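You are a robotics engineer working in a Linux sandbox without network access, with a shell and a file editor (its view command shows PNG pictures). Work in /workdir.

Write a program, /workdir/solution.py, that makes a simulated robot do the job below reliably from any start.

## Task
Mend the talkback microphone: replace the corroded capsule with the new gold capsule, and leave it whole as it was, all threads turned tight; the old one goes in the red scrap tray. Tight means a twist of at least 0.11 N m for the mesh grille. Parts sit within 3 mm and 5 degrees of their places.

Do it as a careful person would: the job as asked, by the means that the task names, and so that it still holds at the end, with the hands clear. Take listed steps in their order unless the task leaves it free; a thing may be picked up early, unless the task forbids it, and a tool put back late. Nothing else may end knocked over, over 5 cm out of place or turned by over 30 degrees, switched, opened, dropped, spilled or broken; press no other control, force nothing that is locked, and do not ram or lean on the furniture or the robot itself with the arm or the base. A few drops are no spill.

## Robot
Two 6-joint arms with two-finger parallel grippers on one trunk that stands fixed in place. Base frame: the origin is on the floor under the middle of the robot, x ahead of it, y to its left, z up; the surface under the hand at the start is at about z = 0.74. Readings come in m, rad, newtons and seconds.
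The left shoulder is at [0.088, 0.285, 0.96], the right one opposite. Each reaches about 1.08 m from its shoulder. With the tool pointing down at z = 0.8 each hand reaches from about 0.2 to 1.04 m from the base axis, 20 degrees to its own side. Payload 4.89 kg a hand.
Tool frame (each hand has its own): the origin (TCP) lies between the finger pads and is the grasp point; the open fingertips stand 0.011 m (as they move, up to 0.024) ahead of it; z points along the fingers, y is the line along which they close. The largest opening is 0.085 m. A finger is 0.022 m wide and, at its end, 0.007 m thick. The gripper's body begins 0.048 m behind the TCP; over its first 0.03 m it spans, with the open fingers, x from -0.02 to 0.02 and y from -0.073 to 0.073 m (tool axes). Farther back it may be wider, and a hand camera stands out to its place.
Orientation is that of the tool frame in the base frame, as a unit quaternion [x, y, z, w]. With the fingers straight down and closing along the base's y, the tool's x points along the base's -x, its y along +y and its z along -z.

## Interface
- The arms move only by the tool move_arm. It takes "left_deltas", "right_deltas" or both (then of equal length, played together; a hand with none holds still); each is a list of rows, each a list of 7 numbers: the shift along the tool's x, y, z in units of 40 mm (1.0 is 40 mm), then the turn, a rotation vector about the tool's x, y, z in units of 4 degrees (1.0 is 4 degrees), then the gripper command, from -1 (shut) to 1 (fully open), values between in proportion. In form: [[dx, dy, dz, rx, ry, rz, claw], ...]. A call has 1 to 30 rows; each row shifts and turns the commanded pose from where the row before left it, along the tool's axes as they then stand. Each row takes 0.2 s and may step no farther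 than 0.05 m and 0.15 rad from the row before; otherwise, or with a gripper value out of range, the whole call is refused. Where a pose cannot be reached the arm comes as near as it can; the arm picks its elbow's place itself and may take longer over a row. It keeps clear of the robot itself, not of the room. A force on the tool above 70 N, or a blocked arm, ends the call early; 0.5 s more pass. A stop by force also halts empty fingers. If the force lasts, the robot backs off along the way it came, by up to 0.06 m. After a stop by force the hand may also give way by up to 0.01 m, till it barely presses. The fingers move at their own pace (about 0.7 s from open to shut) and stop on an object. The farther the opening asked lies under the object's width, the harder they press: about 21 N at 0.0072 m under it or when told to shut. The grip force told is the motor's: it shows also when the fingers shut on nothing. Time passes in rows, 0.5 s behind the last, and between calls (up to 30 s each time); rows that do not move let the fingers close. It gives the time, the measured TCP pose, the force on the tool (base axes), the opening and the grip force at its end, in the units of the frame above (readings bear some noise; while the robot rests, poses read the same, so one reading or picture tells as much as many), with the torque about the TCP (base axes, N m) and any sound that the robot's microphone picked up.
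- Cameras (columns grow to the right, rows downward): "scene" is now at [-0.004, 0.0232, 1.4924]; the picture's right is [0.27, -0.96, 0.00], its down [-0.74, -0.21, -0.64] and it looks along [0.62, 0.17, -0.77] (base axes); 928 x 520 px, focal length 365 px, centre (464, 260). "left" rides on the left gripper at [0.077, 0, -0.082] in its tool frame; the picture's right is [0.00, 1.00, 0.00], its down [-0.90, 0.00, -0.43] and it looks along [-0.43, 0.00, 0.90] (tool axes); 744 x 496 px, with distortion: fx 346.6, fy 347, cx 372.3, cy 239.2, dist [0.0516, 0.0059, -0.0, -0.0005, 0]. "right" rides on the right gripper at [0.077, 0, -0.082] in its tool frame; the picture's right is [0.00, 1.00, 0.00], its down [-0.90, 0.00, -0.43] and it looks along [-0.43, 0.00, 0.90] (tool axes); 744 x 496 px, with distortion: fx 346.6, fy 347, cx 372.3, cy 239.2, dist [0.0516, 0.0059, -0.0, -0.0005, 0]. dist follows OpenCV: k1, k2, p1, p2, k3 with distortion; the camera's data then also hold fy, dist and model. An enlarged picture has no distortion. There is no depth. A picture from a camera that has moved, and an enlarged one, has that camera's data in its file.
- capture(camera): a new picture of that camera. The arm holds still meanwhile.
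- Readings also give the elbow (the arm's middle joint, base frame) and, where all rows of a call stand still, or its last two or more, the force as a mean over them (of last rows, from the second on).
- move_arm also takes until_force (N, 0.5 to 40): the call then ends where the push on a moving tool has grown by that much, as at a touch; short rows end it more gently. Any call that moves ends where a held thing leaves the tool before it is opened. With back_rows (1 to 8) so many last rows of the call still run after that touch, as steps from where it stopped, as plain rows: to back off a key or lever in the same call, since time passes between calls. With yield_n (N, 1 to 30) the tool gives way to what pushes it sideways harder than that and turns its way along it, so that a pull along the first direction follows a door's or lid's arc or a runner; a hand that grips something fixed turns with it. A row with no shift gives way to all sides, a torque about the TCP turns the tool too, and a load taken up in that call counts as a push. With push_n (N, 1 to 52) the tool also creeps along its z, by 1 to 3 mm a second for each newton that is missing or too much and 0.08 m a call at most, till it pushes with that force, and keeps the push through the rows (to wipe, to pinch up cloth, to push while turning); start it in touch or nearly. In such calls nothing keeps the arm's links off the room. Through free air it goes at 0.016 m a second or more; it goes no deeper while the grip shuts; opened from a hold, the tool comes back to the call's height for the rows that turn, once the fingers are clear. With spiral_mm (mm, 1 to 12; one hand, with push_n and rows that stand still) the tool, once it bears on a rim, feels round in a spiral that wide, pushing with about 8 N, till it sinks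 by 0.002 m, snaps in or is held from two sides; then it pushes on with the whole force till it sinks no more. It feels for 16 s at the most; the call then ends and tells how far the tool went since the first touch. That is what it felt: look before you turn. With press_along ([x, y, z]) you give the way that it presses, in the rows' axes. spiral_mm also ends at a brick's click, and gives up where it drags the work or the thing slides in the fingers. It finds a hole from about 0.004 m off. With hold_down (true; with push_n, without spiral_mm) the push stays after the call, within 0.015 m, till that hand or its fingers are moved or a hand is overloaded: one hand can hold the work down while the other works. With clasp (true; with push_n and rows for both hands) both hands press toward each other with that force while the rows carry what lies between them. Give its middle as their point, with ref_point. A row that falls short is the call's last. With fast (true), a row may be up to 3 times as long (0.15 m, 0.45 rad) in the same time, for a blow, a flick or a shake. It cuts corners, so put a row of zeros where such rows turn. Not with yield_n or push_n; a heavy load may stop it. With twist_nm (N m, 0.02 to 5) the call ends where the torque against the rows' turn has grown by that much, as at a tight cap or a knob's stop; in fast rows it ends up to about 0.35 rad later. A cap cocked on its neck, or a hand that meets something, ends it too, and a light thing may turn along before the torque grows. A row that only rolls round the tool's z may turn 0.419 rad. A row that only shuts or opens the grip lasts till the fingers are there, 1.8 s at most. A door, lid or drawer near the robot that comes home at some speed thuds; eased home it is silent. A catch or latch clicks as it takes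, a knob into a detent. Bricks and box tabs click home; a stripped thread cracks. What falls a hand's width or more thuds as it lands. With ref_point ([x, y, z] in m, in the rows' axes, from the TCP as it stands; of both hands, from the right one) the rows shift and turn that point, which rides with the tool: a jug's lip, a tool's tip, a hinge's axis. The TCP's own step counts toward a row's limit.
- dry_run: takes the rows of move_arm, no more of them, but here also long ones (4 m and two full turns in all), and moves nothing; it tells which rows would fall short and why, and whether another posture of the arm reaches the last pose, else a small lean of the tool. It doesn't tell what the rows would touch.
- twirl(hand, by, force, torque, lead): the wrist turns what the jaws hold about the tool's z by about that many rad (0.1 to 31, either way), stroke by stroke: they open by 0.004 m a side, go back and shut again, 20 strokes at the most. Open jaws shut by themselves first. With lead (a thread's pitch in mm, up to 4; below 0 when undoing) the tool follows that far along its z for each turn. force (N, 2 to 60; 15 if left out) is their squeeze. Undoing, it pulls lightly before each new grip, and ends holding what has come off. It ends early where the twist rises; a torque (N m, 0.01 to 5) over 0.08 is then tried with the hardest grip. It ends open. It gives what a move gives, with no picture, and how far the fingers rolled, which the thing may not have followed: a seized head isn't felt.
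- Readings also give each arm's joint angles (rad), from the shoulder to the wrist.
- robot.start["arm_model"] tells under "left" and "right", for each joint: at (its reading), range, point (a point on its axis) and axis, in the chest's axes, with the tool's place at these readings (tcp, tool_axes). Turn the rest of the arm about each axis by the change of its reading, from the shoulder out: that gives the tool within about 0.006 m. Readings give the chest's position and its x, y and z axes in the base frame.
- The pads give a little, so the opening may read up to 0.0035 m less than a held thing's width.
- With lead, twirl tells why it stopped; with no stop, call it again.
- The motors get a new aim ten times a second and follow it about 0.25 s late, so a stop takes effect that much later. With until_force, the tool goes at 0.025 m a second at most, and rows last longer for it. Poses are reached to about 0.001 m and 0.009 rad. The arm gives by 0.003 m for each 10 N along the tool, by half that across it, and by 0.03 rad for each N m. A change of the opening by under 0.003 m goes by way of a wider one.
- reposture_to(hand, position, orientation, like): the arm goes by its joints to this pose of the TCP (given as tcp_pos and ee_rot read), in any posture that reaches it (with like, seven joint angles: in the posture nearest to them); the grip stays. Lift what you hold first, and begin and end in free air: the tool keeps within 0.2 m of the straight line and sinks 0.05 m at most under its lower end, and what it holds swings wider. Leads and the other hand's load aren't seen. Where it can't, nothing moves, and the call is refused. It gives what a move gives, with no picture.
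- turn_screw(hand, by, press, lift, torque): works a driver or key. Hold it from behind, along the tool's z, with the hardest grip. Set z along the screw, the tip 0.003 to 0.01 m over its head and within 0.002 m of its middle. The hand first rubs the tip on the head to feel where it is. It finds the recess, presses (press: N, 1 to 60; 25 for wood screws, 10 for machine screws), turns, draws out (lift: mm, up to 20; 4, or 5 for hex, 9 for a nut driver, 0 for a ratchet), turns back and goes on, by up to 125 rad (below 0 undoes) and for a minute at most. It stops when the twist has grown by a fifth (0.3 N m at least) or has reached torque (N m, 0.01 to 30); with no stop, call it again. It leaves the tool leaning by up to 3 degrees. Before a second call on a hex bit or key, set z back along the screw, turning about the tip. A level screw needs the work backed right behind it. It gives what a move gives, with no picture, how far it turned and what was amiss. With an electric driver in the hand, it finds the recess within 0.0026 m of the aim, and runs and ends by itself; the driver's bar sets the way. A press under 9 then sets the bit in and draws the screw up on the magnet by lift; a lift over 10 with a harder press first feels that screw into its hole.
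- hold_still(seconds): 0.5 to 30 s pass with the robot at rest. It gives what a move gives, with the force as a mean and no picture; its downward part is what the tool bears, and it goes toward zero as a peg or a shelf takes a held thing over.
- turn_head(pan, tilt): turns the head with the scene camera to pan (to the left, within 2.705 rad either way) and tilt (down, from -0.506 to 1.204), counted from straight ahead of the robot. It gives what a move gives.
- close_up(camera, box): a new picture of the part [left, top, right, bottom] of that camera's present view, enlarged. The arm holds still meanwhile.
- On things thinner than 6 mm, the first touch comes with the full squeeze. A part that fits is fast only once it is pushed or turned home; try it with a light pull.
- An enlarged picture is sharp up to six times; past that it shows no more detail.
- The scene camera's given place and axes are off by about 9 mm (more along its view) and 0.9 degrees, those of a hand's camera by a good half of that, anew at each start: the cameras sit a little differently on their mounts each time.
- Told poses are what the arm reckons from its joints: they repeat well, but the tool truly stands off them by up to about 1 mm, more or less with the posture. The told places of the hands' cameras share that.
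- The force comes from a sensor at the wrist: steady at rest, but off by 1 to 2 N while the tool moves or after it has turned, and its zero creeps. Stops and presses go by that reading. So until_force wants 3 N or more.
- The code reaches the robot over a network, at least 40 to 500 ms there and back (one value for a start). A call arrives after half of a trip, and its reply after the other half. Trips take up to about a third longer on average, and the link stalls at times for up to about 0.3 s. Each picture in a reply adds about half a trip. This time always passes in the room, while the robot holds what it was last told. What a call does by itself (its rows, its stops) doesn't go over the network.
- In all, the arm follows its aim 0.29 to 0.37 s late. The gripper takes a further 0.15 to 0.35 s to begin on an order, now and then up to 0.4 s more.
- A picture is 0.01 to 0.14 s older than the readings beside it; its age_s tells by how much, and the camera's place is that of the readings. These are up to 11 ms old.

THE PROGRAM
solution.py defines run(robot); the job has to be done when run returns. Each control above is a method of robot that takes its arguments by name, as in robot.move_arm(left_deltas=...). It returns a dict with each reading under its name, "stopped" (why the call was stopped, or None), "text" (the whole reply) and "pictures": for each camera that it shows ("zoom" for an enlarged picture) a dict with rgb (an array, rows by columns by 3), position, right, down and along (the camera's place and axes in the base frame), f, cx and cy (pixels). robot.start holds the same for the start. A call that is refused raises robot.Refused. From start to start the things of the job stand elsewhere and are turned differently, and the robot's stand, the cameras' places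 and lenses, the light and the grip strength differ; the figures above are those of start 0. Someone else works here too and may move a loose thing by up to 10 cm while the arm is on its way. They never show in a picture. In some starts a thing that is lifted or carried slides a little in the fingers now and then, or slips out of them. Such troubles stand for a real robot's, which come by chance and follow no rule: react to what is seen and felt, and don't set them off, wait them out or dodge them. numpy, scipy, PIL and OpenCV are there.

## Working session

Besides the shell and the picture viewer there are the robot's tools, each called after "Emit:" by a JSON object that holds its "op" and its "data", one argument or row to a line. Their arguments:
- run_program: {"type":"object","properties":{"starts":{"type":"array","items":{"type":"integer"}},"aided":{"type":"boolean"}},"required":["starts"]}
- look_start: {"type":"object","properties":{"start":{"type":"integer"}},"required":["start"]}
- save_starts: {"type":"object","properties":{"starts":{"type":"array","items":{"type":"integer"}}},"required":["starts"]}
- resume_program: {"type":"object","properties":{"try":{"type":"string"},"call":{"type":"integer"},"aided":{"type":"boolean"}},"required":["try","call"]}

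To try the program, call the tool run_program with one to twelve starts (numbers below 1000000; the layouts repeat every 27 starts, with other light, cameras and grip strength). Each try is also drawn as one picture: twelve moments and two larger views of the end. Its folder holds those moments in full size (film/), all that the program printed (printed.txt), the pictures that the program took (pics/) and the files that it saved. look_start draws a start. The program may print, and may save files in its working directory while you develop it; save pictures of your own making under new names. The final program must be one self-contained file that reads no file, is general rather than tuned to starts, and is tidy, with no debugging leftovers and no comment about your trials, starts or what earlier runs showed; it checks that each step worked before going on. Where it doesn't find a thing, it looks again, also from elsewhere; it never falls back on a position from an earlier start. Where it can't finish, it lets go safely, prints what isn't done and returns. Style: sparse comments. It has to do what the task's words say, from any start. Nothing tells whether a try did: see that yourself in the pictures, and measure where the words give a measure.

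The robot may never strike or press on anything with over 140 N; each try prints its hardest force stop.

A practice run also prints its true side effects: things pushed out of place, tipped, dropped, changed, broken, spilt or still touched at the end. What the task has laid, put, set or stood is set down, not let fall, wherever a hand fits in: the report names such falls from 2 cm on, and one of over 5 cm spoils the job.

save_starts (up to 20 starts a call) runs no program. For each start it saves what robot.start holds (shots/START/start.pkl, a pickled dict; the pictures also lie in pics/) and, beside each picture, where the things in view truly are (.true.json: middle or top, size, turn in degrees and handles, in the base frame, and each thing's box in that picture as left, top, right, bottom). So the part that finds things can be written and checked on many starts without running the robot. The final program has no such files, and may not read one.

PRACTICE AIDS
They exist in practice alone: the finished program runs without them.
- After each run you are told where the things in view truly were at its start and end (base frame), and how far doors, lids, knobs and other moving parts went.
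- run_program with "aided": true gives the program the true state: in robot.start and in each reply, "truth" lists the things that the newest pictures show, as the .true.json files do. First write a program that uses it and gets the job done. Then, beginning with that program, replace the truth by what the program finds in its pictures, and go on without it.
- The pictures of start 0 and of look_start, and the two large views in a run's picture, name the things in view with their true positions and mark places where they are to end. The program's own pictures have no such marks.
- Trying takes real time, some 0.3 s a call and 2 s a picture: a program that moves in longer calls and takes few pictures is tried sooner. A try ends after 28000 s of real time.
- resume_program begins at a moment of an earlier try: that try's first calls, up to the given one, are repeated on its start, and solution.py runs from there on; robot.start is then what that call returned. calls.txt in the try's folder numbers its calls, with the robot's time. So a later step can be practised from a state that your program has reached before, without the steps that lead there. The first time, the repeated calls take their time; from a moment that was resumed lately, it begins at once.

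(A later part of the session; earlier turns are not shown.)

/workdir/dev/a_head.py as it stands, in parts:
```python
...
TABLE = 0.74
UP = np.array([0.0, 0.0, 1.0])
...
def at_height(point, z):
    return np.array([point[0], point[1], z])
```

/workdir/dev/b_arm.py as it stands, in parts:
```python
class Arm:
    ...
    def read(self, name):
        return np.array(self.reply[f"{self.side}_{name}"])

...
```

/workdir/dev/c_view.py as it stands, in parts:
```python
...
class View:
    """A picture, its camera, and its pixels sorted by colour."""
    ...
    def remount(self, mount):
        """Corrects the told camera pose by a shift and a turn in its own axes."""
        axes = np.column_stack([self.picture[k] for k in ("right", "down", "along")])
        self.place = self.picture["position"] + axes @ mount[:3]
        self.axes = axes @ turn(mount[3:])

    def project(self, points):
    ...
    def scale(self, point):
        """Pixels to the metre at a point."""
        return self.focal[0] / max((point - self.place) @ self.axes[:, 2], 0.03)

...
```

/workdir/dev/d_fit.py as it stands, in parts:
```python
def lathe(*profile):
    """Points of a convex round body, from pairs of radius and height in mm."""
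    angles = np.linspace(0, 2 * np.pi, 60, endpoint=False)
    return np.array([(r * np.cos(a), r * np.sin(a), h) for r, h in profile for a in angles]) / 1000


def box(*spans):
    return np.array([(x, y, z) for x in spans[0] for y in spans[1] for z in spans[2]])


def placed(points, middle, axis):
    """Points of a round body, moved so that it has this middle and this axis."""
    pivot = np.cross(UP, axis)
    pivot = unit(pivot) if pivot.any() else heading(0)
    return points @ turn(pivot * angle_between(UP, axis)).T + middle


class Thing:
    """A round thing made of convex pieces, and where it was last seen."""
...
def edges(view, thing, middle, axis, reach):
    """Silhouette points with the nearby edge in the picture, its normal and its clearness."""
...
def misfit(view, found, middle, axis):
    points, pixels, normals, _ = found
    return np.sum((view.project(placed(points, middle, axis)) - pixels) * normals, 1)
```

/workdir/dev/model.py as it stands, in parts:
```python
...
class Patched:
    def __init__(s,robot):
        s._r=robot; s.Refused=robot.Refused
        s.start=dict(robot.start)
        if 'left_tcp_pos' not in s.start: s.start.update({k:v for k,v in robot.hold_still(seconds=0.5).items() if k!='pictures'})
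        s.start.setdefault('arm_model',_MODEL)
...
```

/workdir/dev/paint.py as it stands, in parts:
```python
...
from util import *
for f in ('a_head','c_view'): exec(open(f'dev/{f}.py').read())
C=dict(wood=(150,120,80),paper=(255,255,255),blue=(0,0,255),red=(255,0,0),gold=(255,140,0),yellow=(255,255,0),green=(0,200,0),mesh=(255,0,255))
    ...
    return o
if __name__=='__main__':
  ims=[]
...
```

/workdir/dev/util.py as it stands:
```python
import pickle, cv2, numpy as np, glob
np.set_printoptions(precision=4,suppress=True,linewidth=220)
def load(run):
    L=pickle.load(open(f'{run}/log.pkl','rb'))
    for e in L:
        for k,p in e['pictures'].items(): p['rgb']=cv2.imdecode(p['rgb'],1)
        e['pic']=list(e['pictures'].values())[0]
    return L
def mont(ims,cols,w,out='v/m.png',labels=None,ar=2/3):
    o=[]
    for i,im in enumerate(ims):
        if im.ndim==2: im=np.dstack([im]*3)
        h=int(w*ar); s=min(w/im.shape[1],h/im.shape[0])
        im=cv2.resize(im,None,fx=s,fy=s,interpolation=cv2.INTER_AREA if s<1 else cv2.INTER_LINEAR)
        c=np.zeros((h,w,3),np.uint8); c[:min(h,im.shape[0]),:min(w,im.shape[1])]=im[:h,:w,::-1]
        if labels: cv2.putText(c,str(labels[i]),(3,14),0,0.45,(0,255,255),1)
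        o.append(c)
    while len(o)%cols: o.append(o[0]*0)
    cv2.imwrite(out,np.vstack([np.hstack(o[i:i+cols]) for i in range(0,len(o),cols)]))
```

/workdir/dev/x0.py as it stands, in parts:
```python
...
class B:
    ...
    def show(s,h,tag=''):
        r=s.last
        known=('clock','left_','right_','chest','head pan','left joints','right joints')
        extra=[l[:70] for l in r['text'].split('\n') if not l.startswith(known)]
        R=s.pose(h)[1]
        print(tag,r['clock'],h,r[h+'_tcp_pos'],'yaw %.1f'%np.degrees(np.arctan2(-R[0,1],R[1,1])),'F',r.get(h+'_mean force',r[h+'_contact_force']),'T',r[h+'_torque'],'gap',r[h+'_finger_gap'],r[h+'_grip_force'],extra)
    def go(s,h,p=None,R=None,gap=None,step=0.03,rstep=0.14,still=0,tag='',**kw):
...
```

View /workdir/start0/pics/000_scene.png

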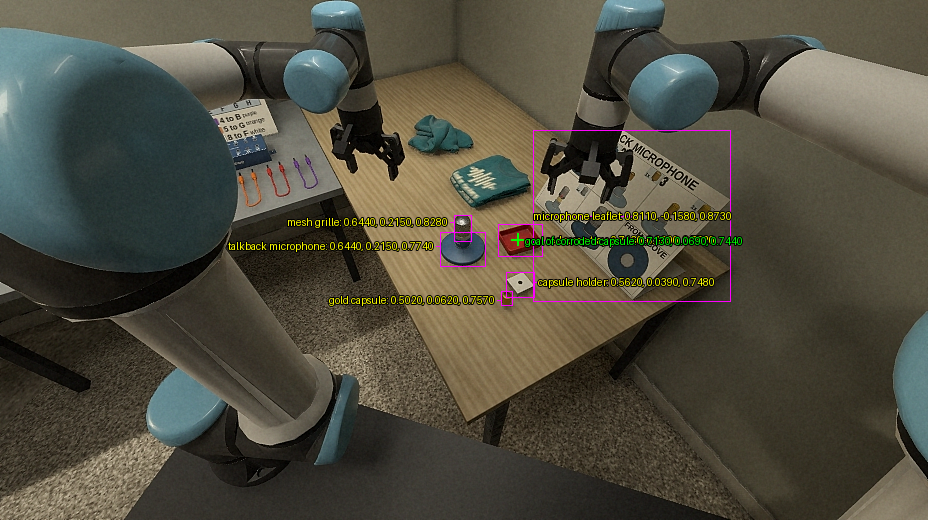

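```bash
cd /workdir; cat > /tmp/a.py <<'E'
import sys; sys.path.insert(0,'dev')
from util import *
L=load('runs/016_start7')
for e in L: print(e['n'],e['tag'],e['name'],e['kw'],e['pic']['rgb'].shape, {k:v for k,v in e['pic'].items() if k in('f','fy','cx','cy','age_s')})
mont([e['pic']['rgb'] for e in L[:60]],8,240,labels=[f"{i} {e['tag']}" for i,e in enumerate(L[:60])])
print(L[-1]['truth'])
E
python3 /tmp/a.py
```

```text
0  start {} (520, 928, 3) {'f': 326.0, 'cx': 464.0, 'cy': 260.0, 'age_s': 0.029}
5 scene capture {'camera': 'scene'} (520, 928, 3) {'f': 326.0, 'cx': 464.0, 'cy': 260.0, 'age_s': 0.045}
6 scene close_up {'camera': 'scene', 'box': [264, 148, 664, 372]} (520, 928, 3) {'f': 756.4, 'cx': 464.0, 'cy': 260.0, 'age_s': 0.045}
8 calib close_up {'camera': 'left', 'box': [217, 81, 526, 287]} (500, 744, 3) {'f': 843.9, 'cx': 373.6, 'cy': 382.3, 'age_s': 0.02}
10 calib close_up {'camera': 'left', 'box': [174, 83, 569, 346]} (500, 744, 3) {'f': 663.8, 'cx': 373.0, 'cy': 296.3, 'age_s': 0.048}
13 calib close_up {'camera': 'left', 'box': [174, 83, 569, 346]} (500, 744, 3) {'f': 663.8, 'cx': 373.0, 'cy': 296.3, 'age_s': 0.042}
15 calib close_up {'camera': 'left', 'box': [174, 83, 569, 346]} (500, 744, 3) {'f': 663.8, 'cx': 373.0, 'cy': 296.3, 'age_s': 0.036}
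18 calib close_up {'camera': 'left', 'box': [200, 82, 543, 311]} (500, 744, 3) {'f': 762.0, 'cx': 373.3, 'cy': 342.2, 'age_s': 0.046}
22 calib close_up {'camera': 'left', 'box': [200, 82, 543, 311]} (500, 744, 3) {'f': 762.0, 'cx': 373.3, 'cy': 342.2, 'age_s': 0.028}
26 look mesh grille capture {'camera': 'left'} (496, 744, 3) {'f': 346.6, 'cx': 372.3, 'cy': 239.2, 'fy': 347.0, 'age_s': 0.034}
32 held mesh grille close_up {'camera': 'left', 'box': [173, 193, 570, 457]} (500, 744, 3) {'f': 661.1, 'cx': 373.0, 'cy': 90.7, 'age_s': 0.023}
36 held mesh grille close_up {'camera': 'left', 'box': [173, 193, 570, 457]} (500, 744, 3) {'f': 661.1, 'cx': 373.0, 'cy': 90.7, 'age_s': 0.032}
40 after mesh grille capture {'camera': 'left'} (496, 744, 3) {'f': 346.6, 'cx': 372.3, 'cy': 239.2, 'fy': 347.0, 'age_s': 0.024}
43 mic capture {'camera': 'left'} (496, 744, 3) {'f': 346.6, 'cx': 372.3, 'cy': 239.2, 'fy': 347.0, 'age_s': 0.017}
46 look foam liner capture {'camera': 'left'} (496, 744, 3) {'f': 346.6, 'cx': 372.3, 'cy': 239.2, 'fy': 347.0, 'age_s': 0.045}
50 held foam liner close_up {'camera': 'left', 'box': [230, 231, 513, 419]} (500, 744, 3) {'f': 919.0, 'cx': 373.8, 'cy': 26.0, 'age_s': 0.035}
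53 held foam liner close_up {'camera': 'left', 'box': [230, 231, 513, 419]} (500, 744, 3) {'f': 919.0, 'cx': 373.8, 'cy': 26.0, 'age_s': 0.049}
57 after foam liner capture {'camera': 'left'} (496, 744, 3) {'f': 346.6, 'cx': 372.3, 'cy': 239.2, 'fy': 347.0, 'age_s': 0.017}
60 mic capture {'camera': 'left'} (496, 744, 3) {'f': 346.6, 'cx': 372.3, 'cy': 239.2, 'fy': 347.0, 'age_s': 0.04}
63 look corroded capsule capture {'camera': 'left'} (496, 744, 3) {'f': 346.6, 'cx': 372.3, 'cy': 239.2, 'fy': 347.0, 'age_s': 0.029}
67 held corroded capsule close_up {'camera': 'left', 'box': [230, 231, 513, 419]} (500, 744, 3) {'f': 919.0, 'cx': 373.8, 'cy': 26.0, 'age_s': 0.024}
69 tray capture {'camera': 'left'} (496, 744, 3) {'f': 346.6, 'cx': 372.3, 'cy': 239.2, 'fy': 347.0, 'age_s': 0.049}
72 held corroded capsule close_up {'camera': 'left', 'box': [230, 231, 513, 419]} (500, 744, 3) {'f': 919.0, 'cx': 373.8, 'cy': 26.0, 'age_s': 0.041}
76 after corroded capsule capture {'camera': 'left'} (496, 744, 3) {'f': 346.6, 'cx': 372.3, 'cy': 239.2, 'fy': 347.0, 'age_s': 0.029}
80 bare close_up {'camera': 'left', 'box': [139, 85, 604, 394]} (500, 744, 3) {'f': 567.5, 'cx': 372.8, 'cy': 249.6, 'age_s': 0.041}
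84 bare close_up {'camera': 'left', 'box': [161, 84, 582, 365]} (500, 744, 3) {'f': 623.2, 'cx': 372.9, 'cy': 275.8, 'age_s': 0.037}
88 up gold capsule close_up {'camera': 'left', 'box': [249, 167, 494, 329]} (500, 744, 3) {'f': 1059.1, 'cx': 374.1, 'cy': 223.4, 'age_s': 0.044}
91 up gold capsule close_up {'camera': 'left', 'box': [271, 150, 472, 285]} (500, 744, 3) {'f': 1288.5, 'cx': 374.6, 'cy': 330.2, 'age_s': 0.041}
95 up foam liner close_up {'camera': 'left', 'box': [249, 167, 494, 329]} (500, 744, 3) {'f': 1059.1, 'cx': 374.1, 'cy': 223.4, 'age_s': 0.029}
98 up foam liner close_up {'camera': 'left', 'box': [271, 150, 472, 285]} (500, 744, 3) {'f': 1288.5, 'cx': 374.6, 'cy': 330.2, 'age_s': 0.049}
102 up mesh grille close_up {'camera': 'left', 'box': [249, 167, 494, 329]} (500, 744, 3) {'f': 1059.1, 'cx': 374.1, 'cy': 223.4, 'age_s': 0.029}
105 up mesh grille close_up {'camera': 'left', 'box': [271, 150, 472, 285]} (500, 744, 3) {'f': 1288.5, 'cx': 374.6, 'cy': 330.2, 'age_s': 0.049}
109 up corroded capsule close_up {'camera': 'left', 'box': [249, 167, 494, 329]} (500, 744, 3) {'f': 1059.1, 'cx': 374.1, 'cy': 223.4, 'age_s': 0.044}
112 up corroded capsule close_up {'camera': 'left', 'box': [271, 150, 472, 285]} (500, 744, 3) {'f': 1288.5, 'cx': 374.6, 'cy': 330.2, 'age_s': 0.048}
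116 look gold capsule capture {'camera': 'left'} (496, 744, 3) {'f': 346.6, 'cx': 372.3, 'cy': 239.2, 'fy': 347.0, 'age_s': 0.02}
123 fallen close_up {'camera': 'scene', 'box': [264, 148, 664, 372]} (520, 928, 3) {'f': 756.4, 'cx': 464.0, 'cy': 260.0, 'age_s': 0.025}
125 down gold capsule capture {'camera': 'left'} (496, 744, 3) {'f': 346.6, 'cx': 372.3, 'cy': 239.2, 'fy': 347.0, 'age_s': 0.035}
126 down gold capsule close_up {'camera': 'left', 'box': [253, 145, 490, 303]} (500, 744, 3) {'f': 1094.4, 'cx': 374.1, 'cy': 297.6, 'age_s': 0.042}
128 down gold capsule capture {'camera': 'left'} (496, 744, 3) {'f': 346.6, 'cx': 372.3, 'cy': 239.2, 'fy': 347.0, 'age_s': 0.019}
129 down gold capsule close_up {'camera': 'left', 'box': [253, 145, 490, 303]} (500, 744, 3) {'f': 1094.4, 'cx': 374.1, 'cy': 297.6, 'age_s': 0.03}
132 down gold capsule capture {'camera': 'left'} (496, 744, 3) {'f': 346.6, 'cx': 372.3, 'cy': 239.2, 'fy': 347.0, 'age_s': 0.048}
133 down gold capsule close_up {'camera': 'left', 'box': [253, 145, 490, 303]} (500, 744, 3) {'f': 1094.4, 'cx': 374.1, 'cy': 297.6, 'age_s': 0.045}
137 look foam liner capture {'camera': 'left'} (496, 744, 3) {'f': 346.6, 'cx': 372.3, 'cy': 239.2, 'fy': 347.0, 'age_s': 0.033}
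144 fallen close_up {'camera': 'scene', 'box': [264, 148, 664, 372]} (520, 928, 3) {'f': 756.4, 'cx': 464.0, 'cy': 260.0, 'age_s': 0.039}
146 down foam liner capture {'camera': 'left'} (496, 744, 3) {'f': 346.6, 'cx': 372.3, 'cy': 239.2, 'fy': 347.0, 'age_s': 0.034}
147 down foam liner close_up {'camera': 'left', 'box': [253, 145, 490, 303]} (500, 744, 3) {'f': 1094.4, 'cx': 374.1, 'cy': 297.6, 'age_s': 0.035}
149 down foam liner capture {'camera': 'left'} (496, 744, 3) {'f': 346.6, 'cx': 372.3, 'cy': 239.2, 'fy': 347.0, 'age_s': 0.018}
150 down foam liner close_up {'camera': 'left', 'box': [253, 145, 490, 303]} (500, 744, 3) {'f': 1094.4, 'cx': 374.1, 'cy': 297.6, 'age_s': 0.049}
153 down foam liner capture {'camera': 'left'} (496, 744, 3) {'f': 346.6, 'cx': 372.3, 'cy': 239.2, 'fy': 347.0, 'age_s': 0.037}
154 down foam liner close_up {'camera': 'left', 'box': [253, 145, 490, 303]} (500, 744, 3) {'f': 1094.4, 'cx': 374.1, 'cy': 297.6, 'age_s': 0.048}
158 look mesh grille capture {'camera': 'left'} (496, 744, 3) {'f': 346.6, 'cx': 372.3, 'cy': 239.2, 'fy': 347.0, 'age_s': 0.044}
165 fallen close_up {'camera': 'scene', 'box': [264, 148, 664, 372]} (520, 928, 3) {'f': 756.4, 'cx': 464.0, 'cy': 260.0, 'age_s': 0.033}
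167 down mesh grille capture {'camera': 'left'} (496, 744, 3) {'f': 346.6, 'cx': 372.3, 'cy': 239.2, 'fy': 347.0, 'age_s': 0.038}
168 down mesh grille close_up {'camera': 'left', 'box': [253, 145, 490, 303]} (500, 744, 3) {'f': 1094.4, 'cx': 374.1, 'cy': 297.6, 'age_s': 0.029}
170 down mesh grille capture {'camera': 'left'} (496, 744, 3) {'f': 346.6, 'cx': 372.3, 'cy': 239.2, 'fy': 347.0, 'age_s': 0.036}
171 down mesh grille close_up {'camera': 'left', 'box': [253, 145, 490, 303]} (500, 744, 3) {'f': 1094.4, 'cx': 374.1, 'cy': 297.6, 'age_s': 0.03}
174 down mesh grille capture {'camera': 'left'} (496, 744, 3) {'f': 346.6, 'cx': 372.3, 'cy': 239.2, 'fy': 347.0, 'age_s': 0.025}
175 down mesh grille close_up {'camera': 'left', 'box': [253, 145, 490, 303]} (500, 744, 3) {'f': 1094.4, 'cx': 374.1, 'cy': 297.6, 'age_s': 0.019}
179 look corroded capsule capture {'camera': 'left'} (496, 744, 3) {'f': 346.6, 'cx': 372.3, 'cy': 239.2, 'fy': 347.0, 'age_s': 0.017}
186 fallen close_up {'camera': 'scene', 'box': [264, 148, 664, 372]} (520, 928, 3) {'f': 756.4, 'cx': 464.0, 'cy': 260.0, 'age_s': 0.04}
190 down corroded capsule capture {'camera': 'left'} (496, 744, 3) {'f': 346.6, 'cx': 372.3, 'cy': 239.2, 'fy': 347.0, 'age_s': 0.049}
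191 down corroded capsule close_up {'camera': 'left', 'box': [253, 145, 490, 303]} (500, 744, 3) {'f': 1094.4, 'cx': 374.1, 'cy': 297.6, 'age_s': 0.039}
193 down corroded capsule capture {'camera': 'left'} (496, 744, 3) {'f': 346.6, 'cx': 372.3, 'cy': 239.2, 'fy': 347.0, 'age_s': 0.043}
194 down corroded capsule close_up {'camera': 'left', 'box': [253, 145, 490, 303]} (500, 744, 3) {'f': 1094.4, 'cx': 374.1, 'cy': 297.6, 'age_s': 0.021}
197 down corroded capsule capture {'camera': 'left'} (496, 744, 3) {'f': 346.6, 'cx': 372.3, 'cy': 239.2, 'fy': 347.0, 'age_s': 0.042}
198 down corroded capsule close_up {'camera': 'left', 'box': [253, 145, 490, 303]} (500, 744, 3) {'f': 1094.4, 'cx': 374.1, 'cy': 297.6, 'age_s': 0.039}
{'talkback microphone': {'name': 'talkback microphone', 'centre': [0.646, 0.158, 0.774], 'size': [0.124, 0.124, 0.068], 'yaw': -119.0, 'tilt': 0, 'foot_top_z': [0.74, 0.808]}, 'gold capsule': {'name': 'gold capsule', 'centre': [0.613, -0.047, 0.752], 'size': [0.024, 0.024, 0.034], 'yaw': 92.0, 'tilt': 90, 'foot_top_z': [0.737, 0.767]}, 'mesh grille': {'name': 'mesh grille', 'centre': [0.526, 0.172, 0.762], 'size': [0.043, 0.043, 0.06], 'yaw': -103.0, 'tilt': 90, 'foot_top_z': [0.735, 0.789]}, 'microphone leaflet': {'name': 'microphone leaflet', 'centre': [0.855, -0.215, 0.873], 'size': [0.42, 0.193, 0.265], 'yaw': -137.0, 'tilt': 0, 'foot_top_z': [0.74, 1.005]}, 'capsule holder': {'name': 'capsule holder', 'centre': [0.562, 0.039, 0.748], 'size': [0.05, 0.05, 0.016], 'yaw': -135.0, 'tilt': 0, 'foot_top_z': [0.74, 0.756]}, 'red scrap tray': {'name': 'red scrap tray', 'centre': [0.786, 0.001, 0.752], 'size': [0.08, 0.1, 0.024], 'yaw': -132.0, 'tilt': 0, 'foot_top_z': [0.74, 0.764]}, 'foam liner': {'name': 'foam liner', 'centre': [0.532, 0.261, 0.757], 'size':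 [0.032, 0.032, 0.034], 'yaw': -79.0, 'tilt': 180, 'foot_top_z': [0.74, 0.774]}, 'corroded capsule': {'name': 'corroded capsule', 'centre': [0.685, 0.022, 0.757], 'size': [0.024, 0.024, 0.034], 'yaw': 63.0, 'tilt': 180, 'foot_top_z': [0.74, 0.774]}}
```

View /workdir/v/m.png

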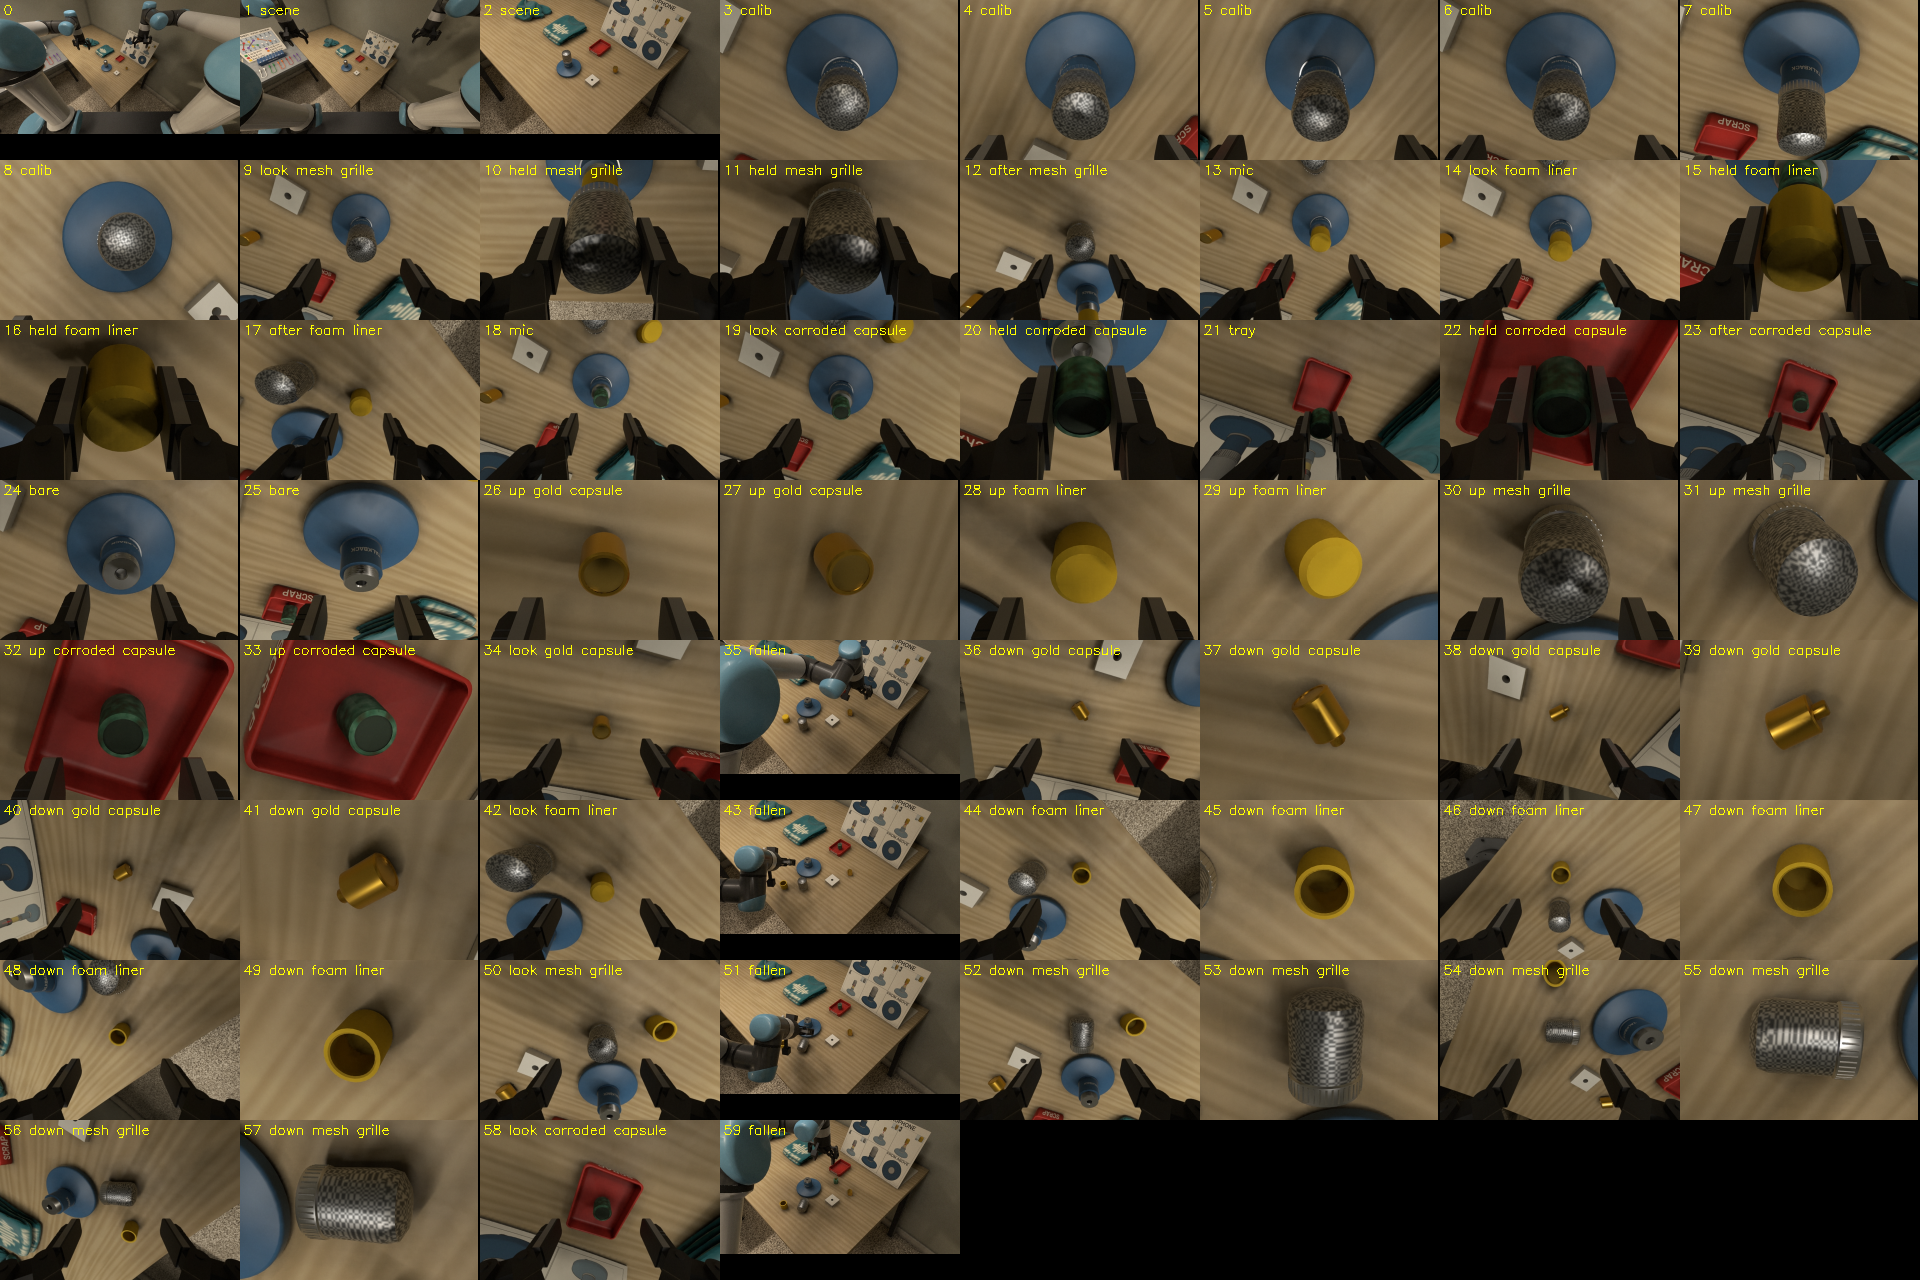

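```bash
cd /workdir; cat > /tmp/a.py <<'E'
import sys; sys.path.insert(0,'dev')
from util import *
L=load('runs/016_start7')
mont([L[i]['pic']['rgb'] for i in (7,25,39,55,29,30)],3,660)
E
python3 /tmp/a.py
```

```text
(no output)
```

View /workdir/v/m.png

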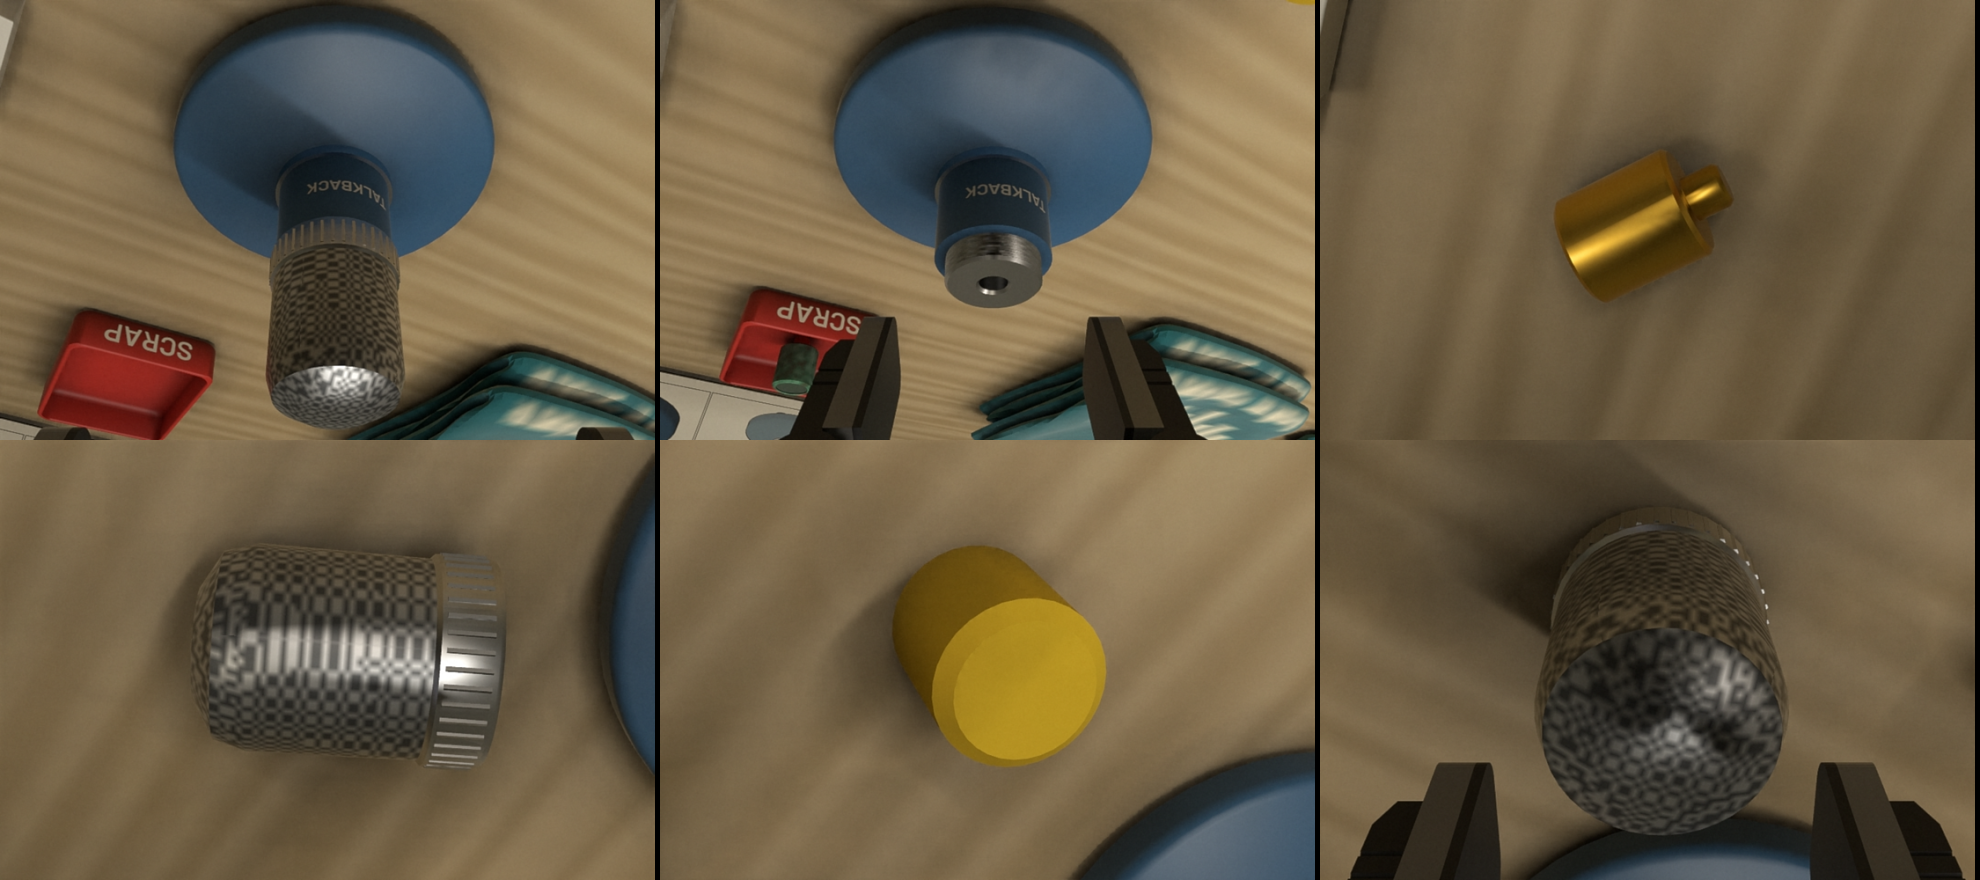

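```bash
cd /workdir; cat >> dev/d_fit.py <<'E'


def fit(sights, start, spread, reaches):
    """Adjusts some numbers until the silhouettes that follow from them lie on edges.

    sights(numbers) lists view, thing, middle and axis. Gives the numbers, and
    the share of the silhouettes that the pictures bear out.
    """
    def errors(numbers):
        return np.concatenate([misfit(view, lines, middle, axis) / view.scale(middle)
                               for (view, _, middle, axis), lines in zip(sights(numbers), found)])

    def cost(change):
        error = errors(start + change * spread) / (0.2 * reach)
        return np.append(clear * np.sign(error) * np.sqrt(np.log1p(error ** 2)), change)

    change = np.zeros(len(start))
    for reach in reaches:
        found = [edges(view, thing, middle, axis, reach * view.scale(middle) + 1)
                 for view, thing, middle, axis in sights(start + change * spread)]
        clear = np.concatenate([lines[3] for lines in found])
        change = least_squares(cost, change, method="lm", max_nfev=12 * len(start)).x
    numbers = start + change * spread
    return numbers, np.mean(clear * np.exp(-(errors(numbers) / 0.0006) ** 2))
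E
cat > /tmp/cal.py <<'E'
import sys; sys.path.insert(0,'dev')
from util import *
for f in ('a_head','c_view','d_fit'): exec(open(f'dev/{f}.py').read())
def fingers(e,side):
    P=np.array(e['read'][side+'_tcp_pos']); R=Rotation.from_quat(e['read'][side+'_ee_rot']).as_matrix(); g=e['read'][side+'_finger_gap']/2
    return [np.vstack([box((-.014,.014),(s*(g-.002),s*(g+.012)),(-.015,.026)),box((-.022,.022),(s*g,s*(g+.045)),(-.04,-.01))])@R.T+P for s in (-1,1)]
def draw(v,items,reach=0.001):
    im=v.picture['rgb'].copy()
    for c in v.hidden: cv2.polylines(im,[cv2.convexHull(np.float32(v.project(c))).astype(int)],True,(0,255,255))
    for t,m,a in items:
        pts,px,n,cl=edges(v,t,m,a,reach*v.scale(m)+1)
        for p in v.project(placed(pts,m,a)): cv2.circle(im,tuple(np.round(p).astype(int)),1,(0,255,0),-1)
        for p,c in zip(px,cl): cv2.circle(im,tuple(np.round(p).astype(int)),1,(255,0,int(255*(1-c))),-1)
    return im
if __name__=='__main__':
  ims=[]
  for s in (6,7,8,16,19,24):
    L=load(f'runs/016_start{s}'); E=[e for e in L if e['tag']=='calib']; side=E[0]['kw']['camera']
    m=np.array(E[-1]['truth']['talkback microphone']['centre'])
    base=Thing('base','blue',[lathe((62,0),(62,10),(59,14))]); gr=Thing('g','mesh',[lathe((21.5,0),(21.5,12)),lathe((20,12),(20,48),(18,54),(11,58.5),(1,60.5))])
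    V=[View(e['pic'],hidden=fingers(e,side)) for e in E]
    W=[View(e['pic'],hidden=fingers(e,side)+[lathe((25,20),(25,122))+at_height(m,TABLE)]) for e in E]
    for sub in (slice(0,6),slice(0,3),slice(0,4)):
      for useg in (0,1):
        def sights(x):
            for v in V+W: v.remount(x[2:])
            return [(v,base,at_height(x,TABLE+base.height/2),UP) for v in W[sub]]+[(v,gr,at_height(x,0.798+gr.height/2),UP) for v in V[sub]]*useg
        import time; t=time.time()
        x,q=fit(sights,np.r_[m[:2],np.zeros(6)],np.r_[.02,.02,[.003]*3,[.006]*3],(.012,.005,.002,.001))
        print(s,sub.stop,useg,((x[:2]-m[:2])*1000).round(2),(x[2:5]*1000).round(2),np.degrees(x[5:]).round(2),round(q,2),round(time.time()-t,1))
        if sub.stop==6 and useg and s in(7,16):
            for i in (0,1,4): ims.append(draw(W[i],[a[1:] for a in sights(x) if a[0] is W[i]]))
  mont(ims,3,660)
E
python3 /tmp/cal.py
```

```text
6 6 0 [-0.09 -0.42] [-0.51  2.94  2.33] [-0.   -0.49 -0.45] 0.74 0.4
6 6 1 [ 0.18 -0.47] [-1.82 -0.35  2.54] [-0.77 -0.19 -0.57] 0.54 0.8
6 3 0 [-0.14 -0.4 ] [-0.26  3.19  2.26] [ 0.07 -0.57 -0.25] 0.95 0.1
6 3 1 [ 0.03 -0.34] [-0.77 -0.02  2.27] [-0.58 -0.48 -0.08] 0.61 0.3
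6 4 0 [-0.16 -0.39] [-0.38  3.44  2.43] [ 0.13 -0.54 -0.3 ] 0.93 0.1
6 4 1 [-0.1  -0.35] [-1.05 -0.02  2.43] [-0.61 -0.42 -0.09] 0.58 0.4
7 6 0 [0.55 0.91] [ 0.97 -4.11 -2.03] [-0.44 -0.4   0.01] 0.78 0.3
7 6 1 [0.66 0.8 ] [-1.08 -4.85 -1.74] [-0.59  0.09 -0.53] 0.56 0.9
7 3 0 [0.34 1.01] [ 0.55 -3.24 -1.84] [-0.19 -0.28 -0.12] 0.93 0.1
7 3 1 [0.4  0.99] [-0.01 -4.8  -1.77] [-0.5  -0.17 -0.08] 0.63 0.5
7 4 0 [0.33 1.01] [ 0.48 -3.06 -1.83] [-0.16 -0.26 -0.13] 0.92 0.1
7 4 1 [0.35 1.01] [-0.31 -4.56 -1.7 ] [-0.45 -0.12 -0.02] 0.62 0.5
8 6 0 [0.26 0.19] [ -1.01 -10.65  -3.53] [ 0.03 -0.47  0.44] 0.76 0.3
8 6 1 [0.22 0.19] [ -1.9  -11.79  -3.22] [-0.19 -0.31  0.51] 0.56 0.8
8 3 0 [-0.07  0.3 ] [-2.   -9.03 -3.2 ] [ 0.43 -0.22  0.05] 0.89 0.2
8 3 1 [0.03 0.3 ] [ -2.31 -11.24  -3.04] [-0.01 -0.17  0.19] 0.6 0.4
8 4 0 [-0.07  0.29] [-1.99 -9.08 -3.2 ] [ 0.42 -0.22  0.03] 0.88 0.2
8 4 1 [-0.01  0.3 ] [ -2.19 -11.25  -3.09] [-0.02 -0.2   0.21] 0.59 0.5
16 6 0 [ 0.76 -0.02] [-4.98 -0.32  4.48] [-0.65 -0.22 -0.04] 0.71 0.4
16 6 1 [0.46 0.16] [-3.46 -1.19  4.65] [-0.74 -0.63  0.64] 0.55 0.7
16 3 0 [0.1  0.18] [-3.33  1.88  4.55] [-0.09 -0.5  -0.14] 0.94 0.1
16 3 1 [0.25 0.22] [-4.09 -0.93  4.7 ] [-0.66 -0.34 -0.12] 0.59 0.3
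16 4 0 [0.15 0.27] [-3.98  1.31  4.53] [-0.2  -0.35 -0.16] 0.91 0.1
16 4 1 [0.28 0.29] [-4.27 -1.12  4.67] [-0.7  -0.29 -0.13] 0.6 0.4
19 6 0 [ 0.3  -1.08] [-6.42 -1.11 -4.7 ] [-1.06  0.21  0.41] 0.74 0.4
19 6 1 [ 0.55 -1.09] [-6.   -2.88 -4.72] [-1.45  0.06  0.85] 0.57 1.3
19 3 0 [ 0.18 -1.01] [-6.77 -0.47 -4.51] [-0.89  0.3   0.34] 0.93 0.2
19 3 1 [ 0.28 -0.94] [-7.04 -2.33 -4.48] [-1.26  0.39  0.21] 0.63 0.4
19 4 0 [ 0.18 -1.03] [-6.71 -0.38 -4.54] [-0.88  0.29  0.3 ] 0.92 0.2
19 4 1 [ 0.24 -0.95] [-7.   -2.31 -4.52] [-1.26  0.37  0.24] 0.62 0.5
24 6 0 [-0.47 -0.34] [-0.4  -0.57  2.81] [0.05 0.41 0.24] 0.73 0.4
24 6 1 [-0.57 -0.34] [-0.94 -2.88  3.  ] [-0.41  0.53  0.19] 0.54 0.8
24 3 0 [-1.05 -0.15] [-0.37  1.16  3.24] [0.54 0.43 0.16] 0.94 0.1
24 3 1 [-0.87 -0.15] [-0.61 -2.3   3.43] [-0.16  0.49  0.18] 0.56 0.4
24 4 0 [-1.03 -0.14] [-0.46  0.97  3.21] [0.5  0.45 0.16] 0.93 0.2
24 4 1 [-0.93 -0.15] [-0.55 -2.61  3.28] [-0.26  0.46  0.23] 0.57 0.6
```

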